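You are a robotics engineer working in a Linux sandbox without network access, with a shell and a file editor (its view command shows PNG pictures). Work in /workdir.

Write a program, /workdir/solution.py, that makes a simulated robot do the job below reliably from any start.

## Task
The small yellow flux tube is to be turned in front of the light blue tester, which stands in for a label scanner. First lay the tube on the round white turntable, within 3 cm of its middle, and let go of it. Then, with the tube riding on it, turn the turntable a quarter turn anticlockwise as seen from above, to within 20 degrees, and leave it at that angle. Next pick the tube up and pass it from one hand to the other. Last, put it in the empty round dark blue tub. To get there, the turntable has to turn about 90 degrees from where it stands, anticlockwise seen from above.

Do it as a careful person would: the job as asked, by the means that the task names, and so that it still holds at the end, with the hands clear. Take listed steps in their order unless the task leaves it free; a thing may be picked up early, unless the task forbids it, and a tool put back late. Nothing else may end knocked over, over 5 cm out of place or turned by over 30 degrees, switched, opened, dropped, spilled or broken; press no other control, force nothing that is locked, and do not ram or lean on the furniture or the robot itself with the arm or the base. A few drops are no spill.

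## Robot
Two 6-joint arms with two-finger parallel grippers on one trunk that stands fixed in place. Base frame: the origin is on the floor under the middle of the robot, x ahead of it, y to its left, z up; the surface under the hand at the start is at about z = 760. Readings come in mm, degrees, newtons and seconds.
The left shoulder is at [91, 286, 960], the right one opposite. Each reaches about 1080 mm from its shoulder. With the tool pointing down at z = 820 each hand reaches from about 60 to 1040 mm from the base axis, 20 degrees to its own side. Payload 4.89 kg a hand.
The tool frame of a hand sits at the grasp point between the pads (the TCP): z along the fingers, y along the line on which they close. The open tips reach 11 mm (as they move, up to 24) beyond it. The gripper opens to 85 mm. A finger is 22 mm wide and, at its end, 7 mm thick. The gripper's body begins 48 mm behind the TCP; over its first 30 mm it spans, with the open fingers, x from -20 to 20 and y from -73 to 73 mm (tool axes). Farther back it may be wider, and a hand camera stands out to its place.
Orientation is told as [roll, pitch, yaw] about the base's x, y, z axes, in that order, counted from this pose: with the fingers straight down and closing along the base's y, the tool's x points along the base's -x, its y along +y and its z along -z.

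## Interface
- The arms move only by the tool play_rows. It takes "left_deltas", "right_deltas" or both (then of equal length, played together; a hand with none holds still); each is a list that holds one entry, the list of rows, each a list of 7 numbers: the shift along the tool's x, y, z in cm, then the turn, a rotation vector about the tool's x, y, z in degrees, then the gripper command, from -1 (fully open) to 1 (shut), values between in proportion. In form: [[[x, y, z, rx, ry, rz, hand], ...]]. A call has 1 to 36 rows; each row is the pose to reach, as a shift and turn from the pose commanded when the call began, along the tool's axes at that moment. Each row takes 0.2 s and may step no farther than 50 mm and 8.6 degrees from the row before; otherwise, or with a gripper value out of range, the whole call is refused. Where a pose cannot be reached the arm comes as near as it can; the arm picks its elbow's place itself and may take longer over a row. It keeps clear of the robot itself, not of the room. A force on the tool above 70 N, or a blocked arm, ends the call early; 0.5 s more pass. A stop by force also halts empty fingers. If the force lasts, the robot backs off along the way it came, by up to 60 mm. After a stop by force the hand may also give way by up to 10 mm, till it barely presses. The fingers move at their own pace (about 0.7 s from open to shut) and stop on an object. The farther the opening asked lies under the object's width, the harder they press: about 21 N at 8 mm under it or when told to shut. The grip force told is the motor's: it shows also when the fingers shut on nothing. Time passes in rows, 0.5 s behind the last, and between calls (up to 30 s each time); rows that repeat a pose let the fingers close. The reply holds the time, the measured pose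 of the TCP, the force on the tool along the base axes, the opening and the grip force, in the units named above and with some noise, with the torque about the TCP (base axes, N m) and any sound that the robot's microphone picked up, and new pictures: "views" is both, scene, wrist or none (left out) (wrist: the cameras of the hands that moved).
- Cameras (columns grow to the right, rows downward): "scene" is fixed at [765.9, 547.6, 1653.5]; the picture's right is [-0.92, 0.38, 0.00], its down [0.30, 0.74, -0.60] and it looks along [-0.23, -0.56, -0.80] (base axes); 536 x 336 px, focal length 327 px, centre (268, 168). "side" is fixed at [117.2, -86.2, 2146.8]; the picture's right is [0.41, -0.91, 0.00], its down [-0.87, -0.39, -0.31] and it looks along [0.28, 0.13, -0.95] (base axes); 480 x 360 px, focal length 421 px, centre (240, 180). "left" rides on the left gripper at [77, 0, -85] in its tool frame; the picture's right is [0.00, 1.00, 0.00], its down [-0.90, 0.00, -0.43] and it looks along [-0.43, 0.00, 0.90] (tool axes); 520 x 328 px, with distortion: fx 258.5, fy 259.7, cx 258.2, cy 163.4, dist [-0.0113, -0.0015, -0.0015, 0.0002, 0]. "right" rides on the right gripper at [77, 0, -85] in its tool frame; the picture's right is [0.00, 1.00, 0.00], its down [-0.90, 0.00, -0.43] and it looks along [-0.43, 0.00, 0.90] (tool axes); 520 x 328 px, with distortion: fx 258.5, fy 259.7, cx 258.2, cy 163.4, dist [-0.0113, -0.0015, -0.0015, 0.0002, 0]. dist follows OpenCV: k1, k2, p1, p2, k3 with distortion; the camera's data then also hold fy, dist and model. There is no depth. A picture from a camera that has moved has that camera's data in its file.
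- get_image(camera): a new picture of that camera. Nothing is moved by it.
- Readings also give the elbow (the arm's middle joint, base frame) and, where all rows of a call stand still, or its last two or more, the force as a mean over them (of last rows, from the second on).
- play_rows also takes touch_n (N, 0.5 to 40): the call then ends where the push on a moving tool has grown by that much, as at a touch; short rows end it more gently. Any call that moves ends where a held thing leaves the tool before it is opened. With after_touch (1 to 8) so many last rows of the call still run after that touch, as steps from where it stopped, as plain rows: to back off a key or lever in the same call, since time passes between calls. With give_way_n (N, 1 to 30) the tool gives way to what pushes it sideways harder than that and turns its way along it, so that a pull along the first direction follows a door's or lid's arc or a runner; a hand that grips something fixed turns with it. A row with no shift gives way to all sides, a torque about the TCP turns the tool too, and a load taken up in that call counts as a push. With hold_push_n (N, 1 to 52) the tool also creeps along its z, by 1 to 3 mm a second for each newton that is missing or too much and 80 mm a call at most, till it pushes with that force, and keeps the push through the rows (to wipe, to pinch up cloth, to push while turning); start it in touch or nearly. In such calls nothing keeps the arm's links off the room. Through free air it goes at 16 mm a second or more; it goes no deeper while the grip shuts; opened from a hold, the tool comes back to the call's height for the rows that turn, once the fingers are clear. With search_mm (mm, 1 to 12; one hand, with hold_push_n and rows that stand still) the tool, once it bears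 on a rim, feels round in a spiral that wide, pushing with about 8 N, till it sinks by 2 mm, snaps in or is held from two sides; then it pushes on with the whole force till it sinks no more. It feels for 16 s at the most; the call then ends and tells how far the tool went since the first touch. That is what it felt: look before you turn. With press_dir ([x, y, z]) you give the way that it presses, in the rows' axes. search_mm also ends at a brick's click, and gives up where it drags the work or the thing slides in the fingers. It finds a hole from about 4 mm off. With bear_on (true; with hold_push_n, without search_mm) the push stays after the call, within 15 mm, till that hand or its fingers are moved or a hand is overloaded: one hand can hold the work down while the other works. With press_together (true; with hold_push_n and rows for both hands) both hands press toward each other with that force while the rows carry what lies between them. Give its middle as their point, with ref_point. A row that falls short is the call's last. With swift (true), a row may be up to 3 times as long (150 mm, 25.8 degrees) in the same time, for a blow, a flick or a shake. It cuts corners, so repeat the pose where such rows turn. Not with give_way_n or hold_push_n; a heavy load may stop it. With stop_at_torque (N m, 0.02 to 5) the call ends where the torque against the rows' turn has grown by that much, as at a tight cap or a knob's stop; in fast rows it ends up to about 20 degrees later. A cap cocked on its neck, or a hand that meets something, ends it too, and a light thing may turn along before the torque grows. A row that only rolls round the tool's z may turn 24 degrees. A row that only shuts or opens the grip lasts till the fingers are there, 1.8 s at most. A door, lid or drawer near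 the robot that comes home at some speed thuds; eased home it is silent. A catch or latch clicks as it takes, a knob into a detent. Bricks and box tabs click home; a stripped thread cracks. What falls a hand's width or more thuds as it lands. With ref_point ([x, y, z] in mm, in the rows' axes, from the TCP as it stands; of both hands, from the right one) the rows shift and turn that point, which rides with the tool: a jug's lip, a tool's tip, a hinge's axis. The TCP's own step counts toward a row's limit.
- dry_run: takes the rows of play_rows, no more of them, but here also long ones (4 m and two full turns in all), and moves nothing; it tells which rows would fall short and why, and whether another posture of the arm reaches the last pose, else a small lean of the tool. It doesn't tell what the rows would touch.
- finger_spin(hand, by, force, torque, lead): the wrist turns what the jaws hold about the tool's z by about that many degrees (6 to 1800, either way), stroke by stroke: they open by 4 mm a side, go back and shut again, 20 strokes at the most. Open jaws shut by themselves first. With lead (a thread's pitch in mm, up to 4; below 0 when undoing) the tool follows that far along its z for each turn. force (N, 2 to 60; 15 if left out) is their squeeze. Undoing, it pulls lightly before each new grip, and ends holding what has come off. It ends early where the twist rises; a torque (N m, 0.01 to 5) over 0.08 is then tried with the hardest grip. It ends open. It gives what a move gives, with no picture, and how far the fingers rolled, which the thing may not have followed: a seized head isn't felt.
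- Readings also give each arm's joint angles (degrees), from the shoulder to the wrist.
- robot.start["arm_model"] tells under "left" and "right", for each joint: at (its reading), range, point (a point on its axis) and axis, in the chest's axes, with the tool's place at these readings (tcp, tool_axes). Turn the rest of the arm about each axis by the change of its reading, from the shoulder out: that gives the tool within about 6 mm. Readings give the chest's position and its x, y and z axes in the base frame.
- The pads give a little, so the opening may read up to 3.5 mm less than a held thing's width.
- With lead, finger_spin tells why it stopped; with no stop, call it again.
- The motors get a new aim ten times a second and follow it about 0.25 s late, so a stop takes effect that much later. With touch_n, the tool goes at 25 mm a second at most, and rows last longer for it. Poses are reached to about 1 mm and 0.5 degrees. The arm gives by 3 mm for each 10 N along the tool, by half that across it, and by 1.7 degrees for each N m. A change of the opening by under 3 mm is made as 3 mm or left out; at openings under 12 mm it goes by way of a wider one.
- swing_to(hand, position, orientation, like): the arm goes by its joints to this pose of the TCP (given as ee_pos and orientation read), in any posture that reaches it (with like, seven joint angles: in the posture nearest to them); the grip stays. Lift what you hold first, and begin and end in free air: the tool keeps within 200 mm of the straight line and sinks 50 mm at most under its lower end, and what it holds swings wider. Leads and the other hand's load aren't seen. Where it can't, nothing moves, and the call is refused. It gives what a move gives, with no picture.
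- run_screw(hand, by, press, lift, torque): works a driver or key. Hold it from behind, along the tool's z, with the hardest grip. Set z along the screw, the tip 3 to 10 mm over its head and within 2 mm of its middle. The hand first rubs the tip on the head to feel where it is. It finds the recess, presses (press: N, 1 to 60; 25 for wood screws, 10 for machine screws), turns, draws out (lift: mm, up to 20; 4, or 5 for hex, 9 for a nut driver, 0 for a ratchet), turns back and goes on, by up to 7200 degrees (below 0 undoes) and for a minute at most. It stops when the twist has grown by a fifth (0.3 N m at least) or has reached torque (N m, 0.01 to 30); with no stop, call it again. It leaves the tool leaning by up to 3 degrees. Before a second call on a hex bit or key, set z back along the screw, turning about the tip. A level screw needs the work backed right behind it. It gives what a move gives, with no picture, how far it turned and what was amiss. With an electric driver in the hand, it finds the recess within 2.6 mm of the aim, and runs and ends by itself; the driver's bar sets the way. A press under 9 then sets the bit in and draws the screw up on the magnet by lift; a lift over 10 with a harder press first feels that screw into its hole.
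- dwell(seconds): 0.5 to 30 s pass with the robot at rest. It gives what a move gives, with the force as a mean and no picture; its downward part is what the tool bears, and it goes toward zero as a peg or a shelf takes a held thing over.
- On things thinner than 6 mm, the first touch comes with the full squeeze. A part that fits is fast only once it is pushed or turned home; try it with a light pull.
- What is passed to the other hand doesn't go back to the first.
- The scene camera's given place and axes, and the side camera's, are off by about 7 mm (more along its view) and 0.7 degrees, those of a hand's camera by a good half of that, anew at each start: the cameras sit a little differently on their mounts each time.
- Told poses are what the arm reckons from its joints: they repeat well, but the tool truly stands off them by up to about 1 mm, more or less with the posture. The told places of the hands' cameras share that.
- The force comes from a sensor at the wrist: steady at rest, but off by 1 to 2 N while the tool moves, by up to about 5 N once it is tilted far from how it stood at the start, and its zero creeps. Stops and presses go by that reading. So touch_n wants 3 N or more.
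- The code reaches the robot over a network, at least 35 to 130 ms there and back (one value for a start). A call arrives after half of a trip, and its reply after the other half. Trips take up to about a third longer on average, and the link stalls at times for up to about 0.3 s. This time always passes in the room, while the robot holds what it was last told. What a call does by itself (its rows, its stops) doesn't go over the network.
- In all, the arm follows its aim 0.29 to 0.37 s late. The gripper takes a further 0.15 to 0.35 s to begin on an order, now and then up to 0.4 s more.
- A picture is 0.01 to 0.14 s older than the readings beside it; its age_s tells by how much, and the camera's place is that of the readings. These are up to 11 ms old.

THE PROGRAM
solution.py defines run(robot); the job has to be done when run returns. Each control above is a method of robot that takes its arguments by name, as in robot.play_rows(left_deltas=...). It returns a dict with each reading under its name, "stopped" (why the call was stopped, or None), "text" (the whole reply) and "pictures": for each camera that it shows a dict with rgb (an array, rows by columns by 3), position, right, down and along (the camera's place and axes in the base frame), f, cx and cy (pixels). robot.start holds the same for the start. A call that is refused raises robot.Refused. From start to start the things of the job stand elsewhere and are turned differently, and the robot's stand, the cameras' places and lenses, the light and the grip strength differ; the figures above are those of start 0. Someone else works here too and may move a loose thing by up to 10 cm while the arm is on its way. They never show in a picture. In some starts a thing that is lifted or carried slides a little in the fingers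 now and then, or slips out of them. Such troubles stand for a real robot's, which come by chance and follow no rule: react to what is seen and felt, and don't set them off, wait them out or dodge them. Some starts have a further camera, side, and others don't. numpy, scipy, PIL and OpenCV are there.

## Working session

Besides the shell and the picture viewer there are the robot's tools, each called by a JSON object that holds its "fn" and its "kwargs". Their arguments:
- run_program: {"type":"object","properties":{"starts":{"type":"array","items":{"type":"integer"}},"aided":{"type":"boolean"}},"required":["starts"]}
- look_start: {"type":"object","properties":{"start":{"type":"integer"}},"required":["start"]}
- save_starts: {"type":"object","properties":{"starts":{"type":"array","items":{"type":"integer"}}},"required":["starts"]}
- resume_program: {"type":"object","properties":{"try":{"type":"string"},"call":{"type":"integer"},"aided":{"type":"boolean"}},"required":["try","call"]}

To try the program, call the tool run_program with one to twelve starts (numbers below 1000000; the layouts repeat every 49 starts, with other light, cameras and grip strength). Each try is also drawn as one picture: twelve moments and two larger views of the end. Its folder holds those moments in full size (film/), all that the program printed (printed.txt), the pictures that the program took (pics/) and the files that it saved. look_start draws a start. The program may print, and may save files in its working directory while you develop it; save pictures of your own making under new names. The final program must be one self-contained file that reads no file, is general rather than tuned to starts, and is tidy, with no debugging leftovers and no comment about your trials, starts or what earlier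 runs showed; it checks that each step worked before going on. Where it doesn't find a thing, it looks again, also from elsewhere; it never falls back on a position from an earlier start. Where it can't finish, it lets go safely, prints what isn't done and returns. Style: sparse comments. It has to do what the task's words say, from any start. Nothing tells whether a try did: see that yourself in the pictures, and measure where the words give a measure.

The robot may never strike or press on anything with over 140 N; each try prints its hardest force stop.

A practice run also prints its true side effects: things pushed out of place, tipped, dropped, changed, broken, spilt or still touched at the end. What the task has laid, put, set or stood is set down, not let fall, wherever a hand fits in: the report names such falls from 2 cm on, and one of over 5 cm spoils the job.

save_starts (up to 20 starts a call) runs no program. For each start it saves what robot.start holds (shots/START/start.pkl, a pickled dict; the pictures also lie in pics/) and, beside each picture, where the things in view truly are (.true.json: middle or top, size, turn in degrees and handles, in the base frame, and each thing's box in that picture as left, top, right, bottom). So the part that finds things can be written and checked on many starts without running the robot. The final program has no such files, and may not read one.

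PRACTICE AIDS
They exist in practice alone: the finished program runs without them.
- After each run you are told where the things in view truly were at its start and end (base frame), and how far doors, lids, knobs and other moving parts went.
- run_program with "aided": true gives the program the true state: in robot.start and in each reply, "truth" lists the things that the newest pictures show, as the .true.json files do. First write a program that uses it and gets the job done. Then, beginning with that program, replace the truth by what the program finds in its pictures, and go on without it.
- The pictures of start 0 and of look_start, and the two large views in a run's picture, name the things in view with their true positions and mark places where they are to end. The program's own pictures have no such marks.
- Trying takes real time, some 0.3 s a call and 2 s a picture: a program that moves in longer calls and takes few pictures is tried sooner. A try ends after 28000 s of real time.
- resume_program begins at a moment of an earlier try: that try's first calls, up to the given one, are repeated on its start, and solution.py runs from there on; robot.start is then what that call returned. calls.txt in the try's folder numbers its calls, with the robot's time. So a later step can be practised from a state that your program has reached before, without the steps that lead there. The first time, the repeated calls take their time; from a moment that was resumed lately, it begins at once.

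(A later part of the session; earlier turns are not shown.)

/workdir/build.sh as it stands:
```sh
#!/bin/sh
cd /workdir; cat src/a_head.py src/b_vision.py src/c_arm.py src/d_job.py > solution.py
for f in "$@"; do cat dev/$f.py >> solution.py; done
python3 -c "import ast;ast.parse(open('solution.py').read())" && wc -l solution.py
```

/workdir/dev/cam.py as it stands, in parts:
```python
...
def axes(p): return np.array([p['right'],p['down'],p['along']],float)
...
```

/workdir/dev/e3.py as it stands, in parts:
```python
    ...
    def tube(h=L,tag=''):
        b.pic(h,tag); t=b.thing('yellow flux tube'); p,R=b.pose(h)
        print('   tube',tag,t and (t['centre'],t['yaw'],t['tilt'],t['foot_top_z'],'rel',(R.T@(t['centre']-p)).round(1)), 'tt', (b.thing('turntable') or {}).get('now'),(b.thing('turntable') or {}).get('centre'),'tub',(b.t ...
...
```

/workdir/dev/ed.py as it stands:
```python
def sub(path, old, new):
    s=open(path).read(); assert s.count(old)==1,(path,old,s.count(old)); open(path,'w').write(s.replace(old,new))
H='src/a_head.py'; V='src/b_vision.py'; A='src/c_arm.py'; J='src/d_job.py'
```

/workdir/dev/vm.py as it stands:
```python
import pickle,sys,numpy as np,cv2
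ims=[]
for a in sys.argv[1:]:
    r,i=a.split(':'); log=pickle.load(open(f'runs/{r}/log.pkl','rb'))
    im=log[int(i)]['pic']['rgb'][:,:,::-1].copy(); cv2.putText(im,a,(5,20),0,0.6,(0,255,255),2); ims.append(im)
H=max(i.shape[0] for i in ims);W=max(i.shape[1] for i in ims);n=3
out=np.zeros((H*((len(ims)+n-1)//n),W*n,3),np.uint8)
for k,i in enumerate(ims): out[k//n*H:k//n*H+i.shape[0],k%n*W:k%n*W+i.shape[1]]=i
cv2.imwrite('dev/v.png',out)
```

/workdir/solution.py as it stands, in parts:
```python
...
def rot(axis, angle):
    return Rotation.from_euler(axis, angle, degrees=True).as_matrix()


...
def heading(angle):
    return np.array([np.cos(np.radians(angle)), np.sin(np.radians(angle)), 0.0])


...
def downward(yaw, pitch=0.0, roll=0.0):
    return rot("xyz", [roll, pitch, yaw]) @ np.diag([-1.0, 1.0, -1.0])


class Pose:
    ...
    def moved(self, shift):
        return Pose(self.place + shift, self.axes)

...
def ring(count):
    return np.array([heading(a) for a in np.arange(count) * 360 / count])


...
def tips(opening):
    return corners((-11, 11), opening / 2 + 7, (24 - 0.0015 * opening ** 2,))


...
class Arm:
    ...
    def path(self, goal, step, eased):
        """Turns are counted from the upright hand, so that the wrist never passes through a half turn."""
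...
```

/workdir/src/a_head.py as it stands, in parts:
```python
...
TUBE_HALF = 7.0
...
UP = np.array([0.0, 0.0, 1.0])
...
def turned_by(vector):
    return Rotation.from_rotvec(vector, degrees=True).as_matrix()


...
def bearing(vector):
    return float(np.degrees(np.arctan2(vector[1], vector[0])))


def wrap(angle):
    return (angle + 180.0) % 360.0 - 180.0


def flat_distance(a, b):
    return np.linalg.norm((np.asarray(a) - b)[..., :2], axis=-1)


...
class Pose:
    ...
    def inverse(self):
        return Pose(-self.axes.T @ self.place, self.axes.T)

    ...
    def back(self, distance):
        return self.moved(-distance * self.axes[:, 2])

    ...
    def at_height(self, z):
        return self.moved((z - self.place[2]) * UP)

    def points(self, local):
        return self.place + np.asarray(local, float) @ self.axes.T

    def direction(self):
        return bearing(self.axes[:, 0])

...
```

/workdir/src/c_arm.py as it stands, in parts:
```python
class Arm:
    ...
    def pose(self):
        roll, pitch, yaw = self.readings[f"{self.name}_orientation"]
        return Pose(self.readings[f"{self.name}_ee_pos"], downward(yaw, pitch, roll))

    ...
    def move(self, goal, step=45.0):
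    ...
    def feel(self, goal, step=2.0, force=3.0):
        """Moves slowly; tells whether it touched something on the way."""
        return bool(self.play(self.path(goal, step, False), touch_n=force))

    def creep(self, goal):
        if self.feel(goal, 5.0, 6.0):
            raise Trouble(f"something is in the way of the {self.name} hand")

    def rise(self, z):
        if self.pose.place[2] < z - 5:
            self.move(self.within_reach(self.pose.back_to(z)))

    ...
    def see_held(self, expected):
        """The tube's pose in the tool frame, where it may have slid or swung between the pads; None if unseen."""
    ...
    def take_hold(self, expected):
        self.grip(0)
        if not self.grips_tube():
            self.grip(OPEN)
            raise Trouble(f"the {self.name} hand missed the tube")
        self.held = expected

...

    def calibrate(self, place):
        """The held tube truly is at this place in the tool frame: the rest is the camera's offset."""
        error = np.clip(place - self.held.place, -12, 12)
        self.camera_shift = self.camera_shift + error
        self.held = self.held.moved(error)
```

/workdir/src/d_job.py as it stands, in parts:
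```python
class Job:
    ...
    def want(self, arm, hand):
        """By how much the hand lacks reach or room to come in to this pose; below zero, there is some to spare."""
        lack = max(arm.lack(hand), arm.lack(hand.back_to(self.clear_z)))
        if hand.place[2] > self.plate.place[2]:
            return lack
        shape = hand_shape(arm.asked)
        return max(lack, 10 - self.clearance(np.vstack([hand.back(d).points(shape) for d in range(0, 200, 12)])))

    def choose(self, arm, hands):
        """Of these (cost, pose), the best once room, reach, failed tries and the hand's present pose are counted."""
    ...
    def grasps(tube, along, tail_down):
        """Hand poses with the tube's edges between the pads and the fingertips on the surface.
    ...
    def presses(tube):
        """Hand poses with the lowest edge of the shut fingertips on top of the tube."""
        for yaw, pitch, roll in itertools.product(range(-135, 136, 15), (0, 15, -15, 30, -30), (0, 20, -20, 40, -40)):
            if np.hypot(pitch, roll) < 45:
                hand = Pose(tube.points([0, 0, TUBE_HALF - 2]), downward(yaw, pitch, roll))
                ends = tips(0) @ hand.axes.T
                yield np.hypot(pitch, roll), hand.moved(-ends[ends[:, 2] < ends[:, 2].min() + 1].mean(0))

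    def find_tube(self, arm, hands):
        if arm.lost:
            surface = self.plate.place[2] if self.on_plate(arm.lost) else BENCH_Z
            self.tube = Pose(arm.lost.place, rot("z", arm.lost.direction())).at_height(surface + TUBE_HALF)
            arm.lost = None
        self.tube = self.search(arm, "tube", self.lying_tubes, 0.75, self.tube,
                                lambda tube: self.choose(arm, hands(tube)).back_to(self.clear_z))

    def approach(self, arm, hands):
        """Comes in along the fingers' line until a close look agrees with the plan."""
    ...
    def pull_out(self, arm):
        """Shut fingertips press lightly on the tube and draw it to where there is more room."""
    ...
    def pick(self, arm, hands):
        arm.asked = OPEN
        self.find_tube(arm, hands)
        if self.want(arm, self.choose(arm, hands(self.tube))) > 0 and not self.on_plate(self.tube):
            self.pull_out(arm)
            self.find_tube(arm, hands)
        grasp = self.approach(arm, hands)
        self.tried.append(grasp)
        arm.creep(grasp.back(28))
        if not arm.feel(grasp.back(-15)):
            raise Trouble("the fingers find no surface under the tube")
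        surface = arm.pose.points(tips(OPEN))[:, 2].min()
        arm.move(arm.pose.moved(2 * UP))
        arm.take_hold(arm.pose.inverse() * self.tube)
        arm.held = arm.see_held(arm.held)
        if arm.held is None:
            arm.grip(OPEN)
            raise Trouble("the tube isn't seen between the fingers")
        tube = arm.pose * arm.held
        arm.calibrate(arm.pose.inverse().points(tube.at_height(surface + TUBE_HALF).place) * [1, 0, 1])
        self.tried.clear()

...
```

```bash
cd /workdir && sed -i 's/hands(self.tube))) > 0 and not/hands(self.tube))) > 2 and not/' src/d_job.py && ./build.sh trace && cat > dev/t_map2.py <<'E'
import sys;sys.path.insert(0,'dev');sys.path.insert(0,'.')
import pickle,numpy as np,time
import solution as S
from multiprocessing import Pool
class R: start=pickle.load(open('shots/0/start.pkl','rb'))
job=S.Job(R); arm=job.giver
def cell(a):
    plate,b,r=a; job.plate=S.Pose(plate); o=''
    for phi in (0,45,90,135):
        t=S.Pose([*(job.plate.place+r*S.heading(b))[:2],767],S.rot('z',b+phi)); c='>'
        for n in range(3):
            arm.asked=40; g=job.choose(arm,job.grasps(t,3,0))
            if job.want(arm,g)<=2: c=str(n); break
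            arm.asked=0; h=job.choose(arm,job.presses(t))
            if job.want(arm,h)>6: c='x'; break
            t=t.moved(min(65*S.ring(18),key=lambda s:job.want(arm,h.moved(s))))
        o+=c
    return o
rs=(95,105,120,140,160,190,230,280)
with Pool(8) as p:
  for plate in ([827,92,912],[721,127,912]):
    print(plate,rs)
    for b in (0,20,40,60,90,130,180):
        print(b,*p.map(cell,[(plate,b,r) for r in rs]))
E
OMP_NUM_THREADS=1 python3 dev/t_map2.py
```

```text
885 solution.py
[827, 92, 912] (95, 105, 120, 140, 160, 190, 230, 280)
0 xxxx xxxx xxxx xxxx xxxx 2211 1>>1 xxxx
20 xxxx xxxx 2112 2112 2111 1100 1200 1211
40 xxxx 2112 2011 2001 1001 1000 1000 0100
60 xxxx 0012 0011 0001 0000 0000 0000 0000
90 0111 0011 0010 0000 0000 0000 0000 0000
130 0xxx 0011 0010 0000 0000 0000 0000 0000
180 0111 0011 0010 0000 0000 0000 0000 0000
[721, 127, 912] (95, 105, 120, 140, 160, 190, 230, 280)
0 xxxx xxxx xxxx 2012 2011 1000 1000 0000
20 xxxx xxxx 1012 1002 0000 0000 0000 0000
40 xxxx 0112 0011 0001 0000 0000 0000 0000
60 0xxx 0011 0011 0001 0000 0000 0000 0000
90 0111 0011 0010 0000 0000 0000 0000 0000
130 0xxx 0011 0010 0000 0000 0000 0000 0000
180 0111 0011 0010 0000 0000 0000 0000 0000
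```

```bash
cd /workdir && cat > dev/cram.py <<'E'


# ---- development: shove the tube to the stator first; stop after laying ----
_survey = Job.survey
def _survey2(s):
    _survey(s); arm = s.giver
    rng = np.random.default_rng(int(s.robot.start['pictures']['scene']['rgb'].sum()))
    r = rng.uniform(104, 122)
    for _ in range(4):
        arm.asked = 0
        s.find_tube(arm, s.presses)
        b = bearing(s.tube.place - s.plate.place); gap = flat_distance(s.tube.place, s.plate.place) - r
        if gap < 6: break
        shift = -gap * heading(b)
        end = s.choose(arm, s.presses(s.tube.moved(shift)))
        rel = s.tube.moved(shift).place - end.place
        hand = s.approach(arm, lambda t: [(0, Pose(t.place - rel, end.axes))])
        shift = -(flat_distance(s.tube.place, s.plate.place) - r) * heading(b)
        arm.creep(hand.back(10).moved(10 * UP)); arm.feel(hand.moved(-15 * UP))
        p = arm.pose.moved(-1.5 * UP); arm.move(p); arm.feel(p.moved(shift), 4, 15); arm.move(arm.pose.moved(15 * UP)); arm.rise(s.clear_z)
        s.tube = s.tube.moved(shift)
    print(f"CRAMMED want r={r:.0f}: r={flat_distance(s.tube.place, s.plate.place):.0f} bearing {b:.0f} dir {wrap(s.tube.direction()-b):.0f}")
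Job.survey = _survey2
Job.turn = Job.hand_over = Job.put_in_tub = lambda s: None
_pull = Job.pull_out
def _pull2(s, arm):
    r = flat_distance(s.tube.place, s.plate.place); _pull(s, arm); print(f"PULL from r={r:.0f}")
Job.pull_out = _pull2
E
./build.sh trace cram
```

```text
913 solution.py
```

{"fn": "run_program", "kwargs": {"starts": [1,68,66,61], "aided": true}}

```text
start 1: the program ran to its end; ended at 300 s after 127 calls; force stops 0; side effects: none; picture: runs/019_start1/film.png
truly, at the start (base frame, mm): yellow flux tube middle [826.0, 260.0, 767.0], turned -45.0 degrees; turntable plate top [757.0, 92.0, 912.0], turned -135.0 degrees; turntable middle [757.0, 92.0, 906.0], turned to 0.0 degrees (shut 0.0, open 360.0); dark blue tub middle [439.0, -104.0, 803.0], turned 28.0 degrees; red test probe middle [467.0, -254.0, 769.0], turned 135.0 degrees; turntable base middle [757.0, 92.0, 895.0], turned -135.0 degrees; earth lead middle [764.0, -217.0, 766.0]; probe lead middle [648.0, -374.0, 764.0]; unwound stator core middle [757.0, 92.0, 825.0], turned -135.0 degrees; coil tester test key middle [871.0, -119.0, 796.0], slid to -0.0 (shut 0.0, open 2.0); test voltage dial middle [757.0, -439.0, 820.0], turned to 0.0 degrees (shut 0.0, open 100.0)
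truly, at the end (base frame, mm): yellow flux tube middle [764.0, 94.0, 919.0], turned -16.0 degrees; turntable plate top [757.0, 92.0, 912.0], turned -135.0 degrees; turntable middle [757.0, 92.0, 906.0], turned to 0.0 degrees (shut 0.0, open 360.0); dark blue tub middle [439.0, -104.0, 803.0], turned 28.0 degrees; red test probe middle [467.0, -254.0, 769.0], turned 135.0 degrees; probe lead middle [648.0, -374.0, 764.0]; turntable base middle [757.0, 92.0, 895.0], turned -135.0 degrees; earth lead middle [764.0, -217.0, 766.0]; test voltage dial middle [757.0, -439.0, 820.0], turned to 0.0 degrees (shut 0.0, open 100.0)
truly, parts that move: turntable turns from 0 (shut) to 360 (open) degrees: 0 at the start, 0 to 0 on the way, 0 at the end; coil tester test key slides from 0 (shut) to 2 (open) mm: -0 at the start, -0 to -0 on the way, -0 at the end; test voltage dial turns from 0 (shut) to 100 (open) degrees: 0 at the start, 0 to 0 on the way, 0 at the end; coil tester power key slides from 0 (shut) to 2 (open) mm: -0 at the start, -0 to -0 on the way, -0 at the end
CRAMMED want r=117: r=117 bearing 75 dir -112
Trying again: the tube isn't seen between the fingers.
Trying again: the tube isn't seen between the fingers.
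Trying again: the left hand missed the tube.
Trying again: the tube isn't seen between the fingers.
Trying again: the tube isn't seen between the fingers.
Done: the turntable was turned by 0 degrees and the tube is in the tub.

start 68: the program ran to its end; ended at 311 s after 125 calls; force stops 0; side effects: none; picture: runs/019_start68/film.png
truly, at the start (base frame, mm): yellow flux tube middle [839.0, 300.0, 767.0], turned -45.0 degrees; turntable plate top [721.0, 127.0, 912.0], turned -135.0 degrees; turntable middle [721.0, 127.0, 906.0], turned to 0.0 degrees (shut 0.0, open 360.0); dark blue tub middle [380.0, -57.0, 803.0], turned 25.0 degrees; red test probe middle [432.0, -219.0, 769.0], turned 135.0 degrees
truly, at the end (base frame, mm): yellow flux tube middle [878.0, 385.0, 767.0], turned 38.0 degrees; turntable plate top [721.0, 127.0, 912.0], turned -135.0 degrees; turntable middle [721.0, 127.0, 906.0], turned to 0.0 degrees (shut 0.0, open 360.0); dark blue tub middle [380.0, -57.0, 803.0], turned 25.0 degrees; red test probe middle [432.0, -219.0, 769.0], turned 135.0 degrees; probe lead middle [612.0, -339.0, 764.0]; turntable base middle [721.0, 127.0, 895.0], turned -135.0 degrees; earth lead middle [729.0, -182.0, 766.0]; unwound stator core middle [721.0, 127.0, 825.0], turned -135.0 degrees; high voltage key middle [767.0, -371.0, 797.0], slid to -0.0 (shut 0.0, open 2.0)
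truly, parts that move: turntable turns from 0 (shut) to 360 (open) degrees: 0 at the start, 0 to 0 on the way, 0 at the end; test voltage dial turns from 0 (shut) to 100 (open) degrees: 0 at the start, 0 to 0 on the way, 0 at the end; high voltage key slides from 0 (shut) to 2 (open) mm: -0 at the start, -0 to -0 on the way, -0 at the end; coil tester power key slides from 0 (shut) to 2 (open) mm: -0 at the start, -0 to -0 on the way, -0 at the end; coil tester test key slides from 0 (shut) to 2 (open) mm: -0 at the start, -0 to -0 on the way, -0 at the end
Trying again: the hand has no room at the tube.
Trying again: the hand has no room at the tube.
Trying again: the hand has no room at the tube.
Trying again: the hand has no room at the tube.
Trying again: the hand has no room at the tube.
Trying again: the hand has no room at the tube.
Trying again: the hand has no room at the tube.
Not done: find the turntable; lay the tube on it; turn it a quarter; pass the tube to the other hand; put the tube in the tub (the hand has no room at the tube).

start 66: the program ran to its end; ended at 208 s after 85 calls; force stops 0; side effects: none; picture: runs/019_start66/film.png
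truly, at the start (base frame, mm): yellow flux tube middle [812.0, 299.0, 767.0], turned -45.0 degrees; turntable plate top [757.0, 92.0, 912.0], turned -135.0 degrees; turntable middle [757.0, 92.0, 906.0], turned to 0.0 degrees (shut 0.0, open 360.0); dark blue tub middle [400.0, -113.0, 803.0], turned -145.0 degrees; unwound stator core middle [757.0, 92.0, 825.0], turned -135.0 degrees; red test probe middle [467.0, -254.0, 769.0], turned 135.0 degrees; earth lead middle [764.0, -217.0, 766.0]; coil tester test key middle [871.0, -118.0, 796.0], slid to -0.0 (shut 0.0, open 2.0)
truly, at the end (base frame, mm): yellow flux tube middle [762.0, 95.0, 919.0], turned -16.0 degrees; turntable plate top [757.0, 92.0, 912.0], turned -135.0 degrees; turntable middle [757.0, 92.0, 906.0], turned to 0.0 degrees (shut 0.0, open 360.0); dark blue tub middle [400.0, -113.0, 803.0], turned -145.0 degrees; red test probe middle [467.0, -254.0, 769.0], turned 135.0 degrees; probe lead middle [648.0, -374.0, 764.0]; turntable base middle [757.0, 92.0, 895.0], turned -135.0 degrees; earth lead middle [764.0, -217.0, 766.0]; test voltage dial middle [757.0, -438.0, 820.0], turned to 0.0 degrees (shut 0.0, open 100.0)
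truly, parts that move: turntable turns from 0 (shut) to 360 (open) degrees: 0 at the start, 0 to 0 on the way, 0 at the end; coil tester test key slides from 0 (shut) to 2 (open) mm: -0 at the start, -0 to -0 on the way, -0 at the end; test voltage dial turns from 0 (shut) to 100 (open) degrees: 0 at the start, 0 to 0 on the way, 0 at the end; coil tester power key slides from 0 (shut) to 2 (open) mm: -0 at the start, -0 to -0 on the way, -0 at the end
CRAMMED want r=119: r=120 bearing 77 dir -124
Trying again: the tube isn't seen between the fingers.
Trying again: the tube isn't seen between the fingers.
Trying again: the tube isn't seen between the fingers.
Done: the turntable was turned by 0 degrees and the tube is in the tub.

start 61: the program ran to its end; ended at 211 s after 89 calls; force stops 0; side effects: none; picture: runs/019_start61/film.png
truly, at the start (base frame, mm): yellow flux tube middle [915.0, 252.0, 767.0], turned -45.0 degrees; turntable plate top [792.0, 57.0, 912.0], turned -135.0 degrees; turntable middle [792.0, 57.0, 906.0], turned to 0.0 degrees (shut 0.0, open 360.0); dark blue tub middle [424.0, -99.0, 803.0], turned 152.0 degrees; turntable base middle [792.0, 57.0, 895.0], turned -135.0 degrees
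truly, at the end (base frame, mm): yellow flux tube middle [879.0, 315.0, 767.0], turned -45.0 degrees; turntable plate top [792.0, 57.0, 912.0], turned -135.0 degrees; turntable middle [792.0, 57.0, 906.0], turned to 0.0 degrees (shut 0.0, open 360.0); dark blue tub middle [424.0, -99.0, 803.0], turned 152.0 degrees; red test probe middle [503.0, -290.0, 769.0], turned 135.0 degrees; probe lead middle [683.0, -410.0, 764.0]
truly, parts that move: turntable turns from 0 (shut) to 360 (open) degrees: 0 at the start, 0 to 0 on the way, 0 at the end; coil tester power key slides from 0 (shut) to 2 (open) mm: -0 at the start, -0 to -0 on the way, -0 at the end; coil tester test key slides from 0 (shut) to 2 (open) mm: -0 at the start, -0 to -0 on the way, -0 at the end
Trying again: the hand has no room at the tube.
Trying again: the hand has no room at the tube.
Trying again: the hand has no room at the tube.
Trying again: the hand has no room at the tube.
Trying again: the hand has no room at the tube.
Trying again: the hand has no room at the tube.
Trying again: the hand has no room at the tube.
Not done: find the turntable; lay the tube on it; turn it a quarter; pass the tube to the other hand; put the tube in the tub (the hand has no room at the tube).
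```

```bash
cd /workdir && for s in 1 66; do grep -E -A3 "grip left 0" runs/019_start$s/out.txt | grep -v "^--\|move\|grip left 40\|calib" | sed -E 's/able=.*//' | cut -c1-150 | head -20; done; python3 dev/vm.py $(for s in 1 66; do grep -A1 "grip left 0" runs/019_start$s/out.txt | grep -oP "pic \K\d+" | head -3 | sed "s/^/019_start$s:/"; done)
```

```text
grip left 0 -> None t=118.7 at[789.7, 213.6, 788.0] op=18.5 g=43.9 F=[1.1, 1.1, 1.6] 
  [pic 13 call 47] left tube=[793.0, 208.0, 768.0],-58.0,12 
  best [0.18, 0.16, 0.1, 0.15, 0.19, 0.0, 0.12, 0.02, 0.17, 0.12, 0.18, 0.16, 0.14, 0.18, 0.2] least 0.55 -> None
see_held left P[4.4,-1.5,13.7][-166,-28,151] -> None 
grip left 0 -> None t=148.8 at[793.6, 216.5, 788.0] op=18.5 g=44.0 F=[1.2, 1.0, 1.0] 
  [pic 16 call 61] left tube=[794.0, 210.0, 767.0],-78.0,7 
  best [0.23, 0.28, 0.15, 0.19, 0.14, 0.07, 0.18, 0.04, 0.19, 0.09, 0.23, 0.21, 0.19, 0.18, 0.16] least 0.55 -> None
see_held left P[4.7,-1.6,13.2][-166,-28,151] -> None 
grip left 0 -> None t=178.8 at[798.0, 214.3, 795.0] op=0.0 g=34.1 F=[1.0, 0.6, 1.0] stopped in row 2 (left hand): the held thing left the tool; the co
grip left 0 -> None t=209.7 at[789.9, 215.1, 787.9] op=18.5 g=44.1 F=[1.2, 0.8, 0.6] 
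  [pic 21 call 87] left tube=[788.0, 209.0, 768.0],-98.0,9 
  best [0.14, 0.25, 0.17, 0.16, 0.09, 0.08, 0.1, 0.07, 0.17, 0.04, 0.14, 0.2, 0.19, 0.19, 0.09] least 0.55 -> None
see_held left P[5.0,-1.3,13.3][-168,-28,151] -> None 
grip left 0 -> None t=242.8 at[784.5, 217.3, 787.0] op=18.9 g=43.6 F=[0.0, 1.1, -0.5] 
  [pic 24 call 101] left tube=[787.0, 209.0, 768.0],-76.0,9 
  best [0.23, 0.19, 0.08, 0.13, 0.15, 0.04, 0.06, 0.03, 0.21, 0.02, 0.13, 0.13, 0.07, 0.14, 0.1] least 0.55 -> None
see_held left P[4.5,1.1,11.9][166,-28,-151] -> None 
grip left 0 -> None t=273.8 at[780.8, 215.5, 790.5] op=18.5 g=44.4 F=[0.3, 1.4, -0.9] 
  [pic 27 call 115] left tube=[786.0, 209.0, 767.0],-77.0,2 
  best [0.9] least 0.55 -> P[782.6,215.2,773.0][2,1,-76]
grip left 0 -> None t=80.8 at[787.6, 216.2, 787.8] op=18.4 g=39.9 F=[0.0, -1.3, 2.2] 
  [pic 8 call 31] left tube=[790.0, 209.0, 767.0],-67.0,6 
  best [0.3, 0.25, 0.17, 0.16, 0.12, 0.08, 0.1, 0.08, 0.12, 0.05, 0.17, 0.23, 0.11, 0.25, 0.11] least 0.55 -> None
see_held left P[4.0,-1.3,9.3][-166,-28,151] -> None 
grip left 0 -> None t=114.5 at[791.4, 215.9, 787.8] op=18.4 g=39.5 F=[-0.5, -2.0, 2.5] 
  [pic 11 call 45] left tube=[791.0, 210.0, 767.0],-87.0,6 
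  best [0.16, 0.27, 0.2, 0.21, 0.1, 0.08, 0.12, 0.08, 0.2, 0.04, 0.21, 0.18, 0.15, 0.23, 0.11] least 0.55 -> None
see_held left P[4.6,-1.0,10.5][-167,-28,151] -> None 
grip left 0 -> None t=148.1 at[785.5, 217.9, 788.6] op=18.8 g=39.6 F=[-0.6, -1.4, 3.1] 
  [pic 14 call 59] left tube=[789.0, 210.0, 767.0],-70.0,4 
  best [0.23, 0.24, 0.13, 0.15, 0.15, 0.0, 0.05, 0.0, 0.21, 0.14, 0.21, 0.19, 0.2, 0.19, 0.19] least 0.55 -> None
see_held left P[4.0,0.5,9.5][168,-28,-151] -> None 
grip left 0 -> None t=181.0 at[782.3, 215.6, 790.7] op=18.4 g=39.8 F=[0.0, -1.0, 0.7] 
  [pic 17 call 73] left tube=[788.0, 210.0, 767.0],-70.0,3 
  best [0.83] least 0.55 -> P[782.9,216.0,775.3][3,1,-69]
see_held left P[6.6,-1.1,13.8][172,-31,-174] -> P[7.8,-1.6,13.2][172,-30,-174] 
```

View /workdir/dev/v.png

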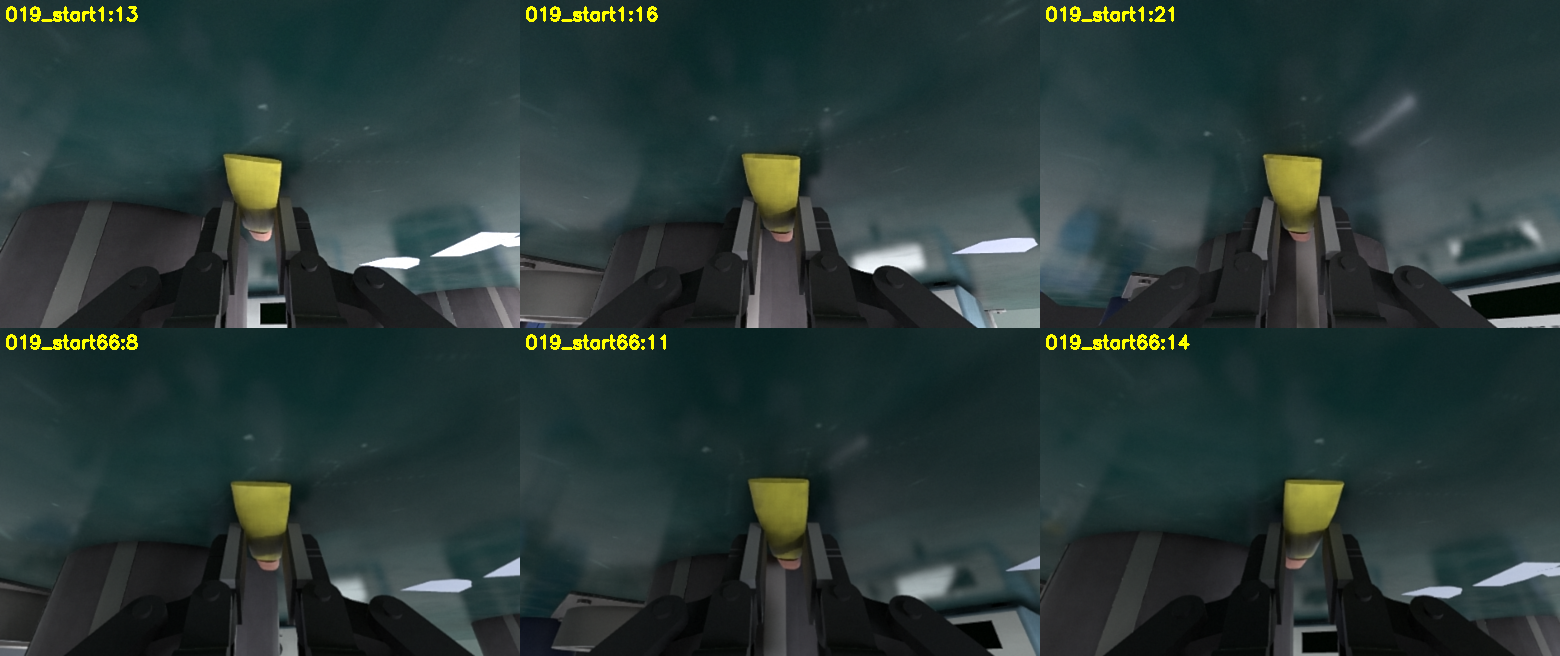

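```bash
cd /workdir && python3 - <<'E'
import sys,re;sys.path.insert(0,'dev')
from ed import *
s=open(A).read()
i=s.index('    def calibrate(')
s=s[:i]+'''    def calibrate(self, surface):
        """The tube just gripped lies on this surface, midway between the pads: the rest is the camera's offset."""
        too_high = (self.pose * self.held).place[2] - TUBE_HALF - surface
        error = np.clip([0, -self.held.place[1], -too_high / self.pose.axes[2, 2]], -12, 12)
        self.camera_shift = self.camera_shift + error
        self.held = self.held.moved(error)
'''
open(A,'w').write(s)
sub(J,'''        tube = arm.pose * arm.held
        arm.calibrate(arm.pose.inverse().points(tube.at_height(surface + TUBE_HALF).place) * [1, 0, 1])
''','''        arm.calibrate(surface)
''')
sub(J,'''        arm.take_hold(arm.pose.inverse() * self.tube)
        arm.held = arm.see_held(arm.held)
''','''        tube = arm.pose.inverse() * self.tube
        into_line = turned_by(np.degrees(np.cross(tube.axes[:, 1], [0, np.sign(tube.axes[1, 1]), 0])))
        arm.take_hold(Pose(tube.place * [1, 0, 1], into_line @ tube.axes))
        arm.held = arm.see_held(arm.held)
''')
s=open('dev/cram.py').read()
s=s.replace("rng.uniform(104, 122)","rng.uniform(104, 114)")
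s=s.replace('''        end = s.choose(arm, s.presses(s.tube.moved(shift)))
        rel = s.tube.moved(shift).place - end.place
        hand = s.approach(arm, lambda t: [(0, Pose(t.place - rel, end.axes))])
''','''        hand = s.approach(arm, lambda t: [(c + 100 * max(0, s.want(arm, h.moved(shift))), h) for c, h in s.presses(t)])
''')
s=s.replace('''wrap(s.tube.direction()-b):.0f}")
''','''wrap(s.tube.direction()-b):.0f}")
    s.pull_out(arm); s.find_tube(arm, s.presses); print(f"now r={flat_distance(s.tube.place, s.plate.place):.0f}")
''')
open('dev/cram.py','w').write(s)
E
./build.sh trace cram
```

```text
914 solution.py
```

{"fn": "run_program", "kwargs": {"starts": [68,66,61,69], "aided": true}}

```text
start 68: the program ran to its end; ended at 465 s after 177 calls; force stops 1, the hardest at 70 N; side effects: none; picture: runs/020_start68/film.png
truly, at the start (base frame, mm): yellow flux tube middle [839.0, 300.0, 767.0], turned -45.0 degrees; turntable plate top [721.0, 127.0, 912.0], turned -135.0 degrees; turntable middle [721.0, 127.0, 906.0], turned to 0.0 degrees (shut 0.0, open 360.0); dark blue tub middle [380.0, -57.0, 803.0], turned 25.0 degrees; red test probe middle [432.0, -219.0, 769.0], turned 135.0 degrees
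truly, at the end (base frame, mm): yellow flux tube middle [784.0, 214.0, 767.0], turned -64.0 degrees; turntable plate top [721.0, 127.0, 912.0], turned -135.0 degrees; turntable middle [721.0, 127.0, 906.0], turned to -0.4 degrees (shut 0.0, open 360.0); dark blue tub middle [380.0, -57.0, 803.0], turned 25.0 degrees; red test probe middle [432.0, -219.0, 769.0], turned 135.0 degrees; probe lead middle [612.0, -339.0, 764.0]; turntable base middle [721.0, 127.0, 895.0], turned -135.0 degrees; earth lead middle [729.0, -182.0, 766.0]; unwound stator core middle [721.0, 127.0, 825.0], turned -135.0 degrees; high voltage key middle [767.0, -371.0, 797.0], slid to -0.0 (shut 0.0, open 2.0)
truly, parts that move: turntable turns from 0 (shut) to 360 (open) degrees: 0 at the start, -0.4 to 0 on the way, -0.4 at the end; test voltage dial turns from 0 (shut) to 100 (open) degrees: 0 at the start, 0 to 0 on the way, 0 at the end; high voltage key slides from 0 (shut) to 2 (open) mm: -0 at the start, -0 to -0 on the way, -0 at the end; coil tester power key slides from 0 (shut) to 2 (open) mm: -0 at the start, -0 to -0 on the way, -0 at the end; coil tester test key slides from 0 (shut) to 2 (open) mm: -0 at the start, -0 to -0 on the way, -0 at the end
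CRAMMED want r=104: r=105 bearing 57 dir -120
PULL from r=105
now r=104
PULL from r=107
Trying again: the hand has no room at the tube.
PULL from r=106
Trying again: the hand has no room at the tube.
PULL from r=107
Trying again: the hand has no room at the tube.
PULL from r=106
Trying again: the hand has no room at the tube.
PULL from r=107
Trying again: the hand has no room at the tube.
PULL from r=105
Trying again: the hand has no room at the tube.
PULL from r=106
Trying again: the hand has no room at the tube.
PULL from r=106
Not done: lay the tube on it; turn it a quarter; pass the tube to the other hand; put the tube in the tub (the hand has no room at the tube).

start 66: the program ran to its end; ended at 401 s after 148 calls; force stops 0; side effects: none; picture: runs/020_start66/film.png
truly, at the start (base frame, mm): yellow flux tube middle [812.0, 299.0, 767.0], turned -45.0 degrees; turntable plate top [757.0, 92.0, 912.0], turned -135.0 degrees; turntable middle [757.0, 92.0, 906.0], turned to 0.0 degrees (shut 0.0, open 360.0); dark blue tub middle [400.0, -113.0, 803.0], turned -145.0 degrees; unwound stator core middle [757.0, 92.0, 825.0], turned -135.0 degrees; red test probe middle [467.0, -254.0, 769.0], turned 135.0 degrees; earth lead middle [764.0, -217.0, 766.0]; coil tester test key middle [871.0, -118.0, 796.0], slid to -0.0 (shut 0.0, open 2.0)
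truly, at the end (base frame, mm): yellow flux tube middle [787.0, 197.0, 767.0], turned -46.0 degrees; turntable plate top [757.0, 92.0, 912.0], turned -135.0 degrees; turntable middle [757.0, 92.0, 906.0], turned to 0.0 degrees (shut 0.0, open 360.0); dark blue tub middle [400.0, -113.0, 803.0], turned -145.0 degrees; red test probe middle [467.0, -254.0, 769.0], turned 135.0 degrees; probe lead middle [648.0, -374.0, 764.0]; turntable base middle [757.0, 92.0, 895.0], turned -135.0 degrees; earth lead middle [764.0, -217.0, 766.0]; test voltage dial middle [757.0, -438.0, 820.0], turned to 0.0 degrees (shut 0.0, open 100.0)
truly, parts that move: turntable turns from 0 (shut) to 360 (open) degrees: 0 at the start, 0 to 0 on the way, 0 at the end; coil tester test key slides from 0 (shut) to 2 (open) mm: -0 at the start, -0 to -0 on the way, -0 at the end; test voltage dial turns from 0 (shut) to 100 (open) degrees: 0 at the start, 0 to 0 on the way, 0 at the end; coil tester power key slides from 0 (shut) to 2 (open) mm: -0 at the start, -0 to -0 on the way, -0 at the end
CRAMMED want r=112: r=110 bearing 77 dir -123
PULL from r=110
now r=107
PULL from r=110
Trying again: the hand has no room at the tube.
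PULL from r=111
Trying again: the hand has no room at the tube.
PULL from r=111
Trying again: the hand has no room at the tube.
PULL from r=111
Trying again: the hand has no room at the tube.
PULL from r=110
Trying again: the hand has no room at the tube.
PULL from r=110
Trying again: the hand has no room at the tube.
PULL from r=110
Trying again: the hand has no room at the tube.
PULL from r=110
Not done: lay the tube on it; turn it a quarter; pass the tube to the other hand; put the tube in the tub (the hand has no room at the tube).

start 61: the program ran to its end; ended at 254 s after 92 calls; force stops 1, the hardest at 70 N; side effects: none; picture: runs/020_start61/film.png
truly, at the start (base frame, mm): yellow flux tube middle [915.0, 252.0, 767.0], turned -45.0 degrees; turntable plate top [792.0, 57.0, 912.0], turned -135.0 degrees; turntable middle [792.0, 57.0, 906.0], turned to 0.0 degrees (shut 0.0, open 360.0); dark blue tub middle [424.0, -99.0, 803.0], turned 152.0 degrees; turntable base middle [792.0, 57.0, 895.0], turned -135.0 degrees
truly, at the end (base frame, mm): yellow flux tube middle [797.0, 58.0, 919.0], turned -12.0 degrees; turntable plate top [792.0, 57.0, 912.0], turned -135.0 degrees; turntable middle [792.0, 57.0, 906.0], turned to -0.0 degrees (shut 0.0, open 360.0); dark blue tub middle [424.0, -99.0, 803.0], turned 152.0 degrees; red test probe middle [503.0, -290.0, 769.0], turned 135.0 degrees; probe lead middle [683.0, -410.0, 764.0]
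truly, parts that move: turntable turns from 0 (shut) to 360 (open) degrees: 0 at the start, 0 to 0 on the way, -0 at the end; coil tester power key slides from 0 (shut) to 2 (open) mm: -0 at the start, -0 to -0 on the way, -0 at the end; coil tester test key slides from 0 (shut) to 2 (open) mm: -0 at the start, -0 to -0 on the way, -0 at the end
CRAMMED want r=107: r=107 bearing 58 dir -108
PULL from r=107
now r=137
Done: the turntable was turned by 0 degrees and the tube is in the tub.

start 69: the program ran to its end; ended at 134 s after 54 calls; force stops 0; side effects: none; picture: runs/020_start69/film.png
truly, at the start (base frame, mm): yellow flux tube middle [732.0, 409.0, 767.0], turned -45.0 degrees; turntable plate top [721.0, 127.0, 912.0], turned -135.0 degrees; turntable middle [721.0, 127.0, 906.0], turned to 0.0 degrees (shut 0.0, open 360.0); dark blue tub middle [383.0, -49.0, 803.0], turned -48.0 degrees; turntable base middle [721.0, 127.0, 895.0], turned -135.0 degrees; red test probe middle [432.0, -219.0, 769.0], turned 135.0 degrees; unwound stator core middle [721.0, 127.0, 825.0], turned -135.0 degrees
truly, at the end (base frame, mm): yellow flux tube middle [725.0, 131.0, 919.0], turned -16.0 degrees; turntable plate top [721.0, 127.0, 912.0], turned -135.0 degrees; turntable middle [721.0, 127.0, 906.0], turned to -0.0 degrees (shut 0.0, open 360.0); dark blue tub middle [383.0, -49.0, 803.0], turned -48.0 degrees; red test probe middle [432.0, -219.0, 769.0], turned 135.0 degrees; probe lead middle [612.0, -339.0, 764.0]; turntable base middle [721.0, 127.0, 895.0], turned -135.0 degrees; test voltage dial middle [721.0, -403.0, 820.0], turned to 0.0 degrees (shut 0.0, open 100.0); earth lead middle [729.0, -182.0, 766.0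]; unwound stator core middle [721.0, 127.0, 825.0], turned -135.0 degrees; high voltage key middle [767.0, -371.0, 797.0], slid to -0.0 (shut 0.0, open 2.0)
truly, parts that move: turntable turns from 0 (shut) to 360 (open) degrees: 0 at the start, 0 to 0 on the way, -0 at the end; test voltage dial turns from 0 (shut) to 100 (open) degrees: 0 at the start, 0 to 0 on the way, 0 at the end; coil tester power key slides from 0 (shut) to 2 (open) mm: -0 at the start, -0 to -0 on the way, -0 at the end; coil tester test key slides from 0 (shut) to 2 (open) mm: -0 at the start, -0 to -0 on the way, -0 at the end; high voltage key slides from 0 (shut) to 2 (open) mm: -0 at the start, -0 to -0 on the way, -0 at the end
CRAMMED want r=113: r=113 bearing 88 dir -139
PULL from r=113
now r=192
Done: the turntable was turned by 0 degrees and the tube is in the tub.
```

```bash
cd /workdir && for s in 68 66 61 69; do echo == $s; grep -nE "STOP" -B1 -A1 runs/020_start$s/out.txt | cut -c1-230; grep -E -A6 "^approach" runs/020_start$s/out.txt | sed -E 's/able=.*//; s/plate=P[^ ]* //; s/tub=P.*//; s/stopped in row.*//; s/t=[0-9.]+ //; s/op=.* F/F/' | cut -c1-150 | sed -n 9,15p; done
```

```text
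== 68
30-move left P[838.7,308.2,795.8][160,30,75] -> None t=61.0 at[838.9, 308.3, 797.1] op=0.0 g=17.5 F=[-1.3, 0.5, 2.4] 
31:  [call 21] STOP stopped in row 4 (left hand): the force on the tool passed its limit at 70 N (the readings are from after the stop); the commanded pose is now the measured one
32-feel left P[781.7,222.0,795.8][160,30,75] 4 15 -> True t=62.3 at[835.5, 303.4, 798.8] op=9.0 g=0.5 F=[-1.9, 0.5, 3.3] stopped in row 4 (left hand): the force on the tool passed its limit at 70 N (the readings are from after the
approach  left  -> P[843.3,309.4,801.1][-140,15,165] tube=P[836.0,300.8,771.2][-2,1,-51] 
feel left P[843.1,316.1,818.5][-140,15,165] 5.00 6.00 -> False at[842.8, 316.5, 818.3] F=[-2.4, -0.3, 0.2] 
feel left P[843.3,309.4,786.1][-140,15,165] -> True at[843.2, 311.3, 794.4] F=[-1.9, -1.2, 0.7] 
move left P[843.2,311.3,792.9][-140,15,165] -> None at[843.6, 311.8, 793.6] F=[-1.7, -0.1, 3.6] 
feel left P[789.8,227.8,792.9][-140,15,165] 4 15 -> False at[789.2, 227.9, 792.1] F=[-2.6, 0.1, 1.4] 
move left P[789.2,227.9,807.1][-140,15,165] -> None at[789.9, 227.3, 806.7] F=[-2.4, -0.8, -0.2] 
move left P[782.6,401.2,999.0][-140,15,165] -> None at[781.8, 401.6, 998.7] F=[-1.5, -1.2, -0.5] 
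== 66
approach  left  -> P[789.0,207.0,806.8][180,30,75] tube=P[788.1,204.5,775.6][-3,1,-47] 
feel left P[790.7,209.9,825.5][180,30,75] 5.00 6.00 -> False at[791.0, 209.6, 825.3] F=[-0.2, -1.2, -0.3] 
feel left P[789.4,205.1,791.8][180,30,75] -> True at[789.0, 206.0, 797.3] F=[-0.1, -1.0, -0.5] 
move left P[789.0,206.0,795.8][180,30,75] -> None at[789.2, 206.1, 797.1] F=[0.6, -0.5, 1.8] 
feel left P[777.7,270.0,795.8][180,30,75] 4 15 -> False at[778.1, 269.7, 794.5] F=[0.4, -1.2, -0.4] 
move left P[778.1,269.7,809.5][180,30,75] -> None at[778.1, 269.4, 809.8] F=[-0.7, -1.2, -0.8] 
move left P[807.0,377.9,1004.2][180,30,75] -> None at[807.5, 377.8, 1004.6] F=[-0.5, -1.1, -0.6] 
== 61
25-move left P[915.9,258.6,794.7][160,30,75] -> None t=48.1 at[915.9, 258.7, 796.2] op=0.0 g=23.1 F=[1.5, 1.5, 2.4] 
26:  [call 16] STOP stopped in row 9 (left hand): the force on the tool passed its limit at 70 N (the readings are from after the stop); the commanded pose is now the measured one
27-feel left P[852.6,155.1,794.7][160,30,75] 4 15 -> True t=50.5 at[902.9, 237.7, 796.7] op=0.0 g=0.0 F=[2.8, 1.7, 2.9] stopped in row 9 (left hand): the force on the tool passed its limit at 70 N (the readings are from after the 
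approach  left  -> P[909.9,241.3,797.9][-140,15,165] tube=P[902.8,233.0,767.9][2,1,-55] 
feel left P[909.6,248.1,815.3][-140,15,165] 5.00 6.00 -> False at[910.1, 248.3, 815.3] F=[2.5, 1.9, -0.3] 
feel left P[909.9,241.3,782.9][-140,15,165] -> True at[910.0, 243.7, 794.3] F=[2.5, 1.9, 0.5] 
move left P[910.0,243.7,792.8][-140,15,165] -> None at[910.1, 243.9, 794.2] F=[2.9, 1.7, 2.7] 
feel left P[859.6,160.9,792.8][-140,15,165] 4 15 -> False at[859.2, 160.7, 791.5] F=[2.5, 1.7, -0.9] 
move left P[859.2,160.7,806.5][-140,15,165] -> None at[859.0, 160.7, 806.5] F=[2.7, 1.6, -0.5] 
move left P[850.7,332.8,995.4][-140,15,165] -> None at[852.4, 333.1, 995.6] F=[2.2, 1.6, -0.7] 
== 69
approach  left  -> P[727.8,244.3,799.0][180,30,120] tube=P[729.0,242.4,767.7][1,1,-51] 
feel left P[725.6,246.7,817.6][180,30,120] 5.00 6.00 -> False at[725.9, 246.3, 817.9] F=[0.3, -0.1, 0.4] 
feel left P[728.1,242.4,784.0][180,30,120] -> True at[728.0, 242.5, 786.0] F=[0.0, -0.2, 1.0] 
move left P[728.0,242.5,784.5][-180,30,120] -> None at[728.0, 242.4, 785.9] F=[-0.9, -0.9, 5.4] 
feel left P[716.7,306.5,784.5][-180,30,120] 4 15 -> False at[716.8, 304.4, 786.1] F=[0.8, -7.0, 7.7] 
move left P[716.8,304.4,801.1][-180,31,120] -> None at[716.4, 306.6, 798.0] F=[0.1, -0.3, -0.1] 
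move left P[660.3,404.6,993.6][-180,30,120] -> None at[661.0, 405.0, 993.9] F=[0.5, 0.1, -0.2] 
```

```bash
cd /workdir && ./build.sh trace && cat > dev/t_map3.py <<'E'
import sys;sys.path.insert(0,'dev');sys.path.insert(0,'.')
import pickle,numpy as np,time,itertools
import solution as S
from multiprocessing import Pool
class R: start=pickle.load(open('shots/0/start.pkl','rb'))
job=S.Job(R); arm=job.giver
def hands(t,op,pitches,twists,alongs):
    for flip,pitch,(roll,skew),along in itertools.product((1,-1),pitches,twists,alongs):
        yaw=S.wrap(t.direction()+90*(1-flip)+skew)
        if abs(yaw)>140: continue
        h=S.Pose(t.points([along,0,0]),S.downward(yaw,pitch,roll)).back(17)
        yield h.moved((760-h.points(S.tips(op))[:,2].min())*S.UP)
P3=(0,15,-15,30,-30);P4=P3+(40,-40)
T0=((0,0),(0,25),(0,-25),(10,0),(-10,0))
SETS=[(40,P3,T0,(3,)),(40,P4,T0,(3,)),(40,P4,T0,(-5,14)),(50,P4,((0,38),(0,-38)),(-5,3,14)),(40,P4,[(a,b) for a in (10,-10) for b in (25,-25)],(-5,3,14)),(60,P4,((0,50),(0,-50)),(-5,3,14,25))]
def cell(a):
    plate,b,r=a; job.plate=S.Pose(plate); o=''
    for phi in (0,45,70,90,110,135):
        t=S.Pose([*(job.plate.place+r*S.heading(b))[:2],767],S.rot('z',b+phi)); c='x'
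        for n,(op,*rest) in enumerate(SETS):
            arm.asked=op
            if any(job.want(arm,h)<=5 for h in hands(t,op,*rest)): c=str(n); break
        o+=c
    return o
rs=(100,110,120,130,140,160,190,230,280)
with Pool(8) as p:
  for plate in ([827,92,912],[757,92,912]):
    print(plate,rs)
    for b in (20,40,60,90,130,200):
        print(f'{b:3}',*p.map(cell,[(plate,b,r) for r in rs]))
E
OMP_NUM_THREADS=1 python3 dev/t_map3.py
```

```text
887 solution.py
[827, 92, 912] (100, 110, 120, 130, 140, 160, 190, 230, 280)
 20 xxxxxx x22xxx xxx4xx x3223x x3113x x30103 x30000 3x3000 3xx311
 40 5xxxxx 502xxx 40015x 40003x 20003x 000003 000000 000000 030000
 60 003xxx 0015xx 00015x 00003x 00003x 000000 000000 000000 000000
 90 003x52 001550 000130 000000 000000 000000 000000 000000 000000
130 003x52 001520 000100 000000 000000 000000 000000 000000 000000
200 003x52 001520 000100 000000 000000 000000 000000 000000 000000
[757, 92, 912] (100, 110, 120, 130, 140, 160, 190, 230, 280)
 20 xxxxxx x22xxx 40215x 40103x 40003x 400003 000000 000000 010000
 40 323xxx 2015xx 00015x 00003x 00003x 000000 000000 000000 000000
 60 003xx5 0015x5 000153 000033 000033 000000 000000 000000 000000
 90 003x52 001530 000130 000000 000000 000000 000000 000000 000000
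130 003x52 001520 000100 000000 000000 000000 000000 000000 000000
200 003x52 001520 000100 000000 000000 000000 000000 000000 000000
```

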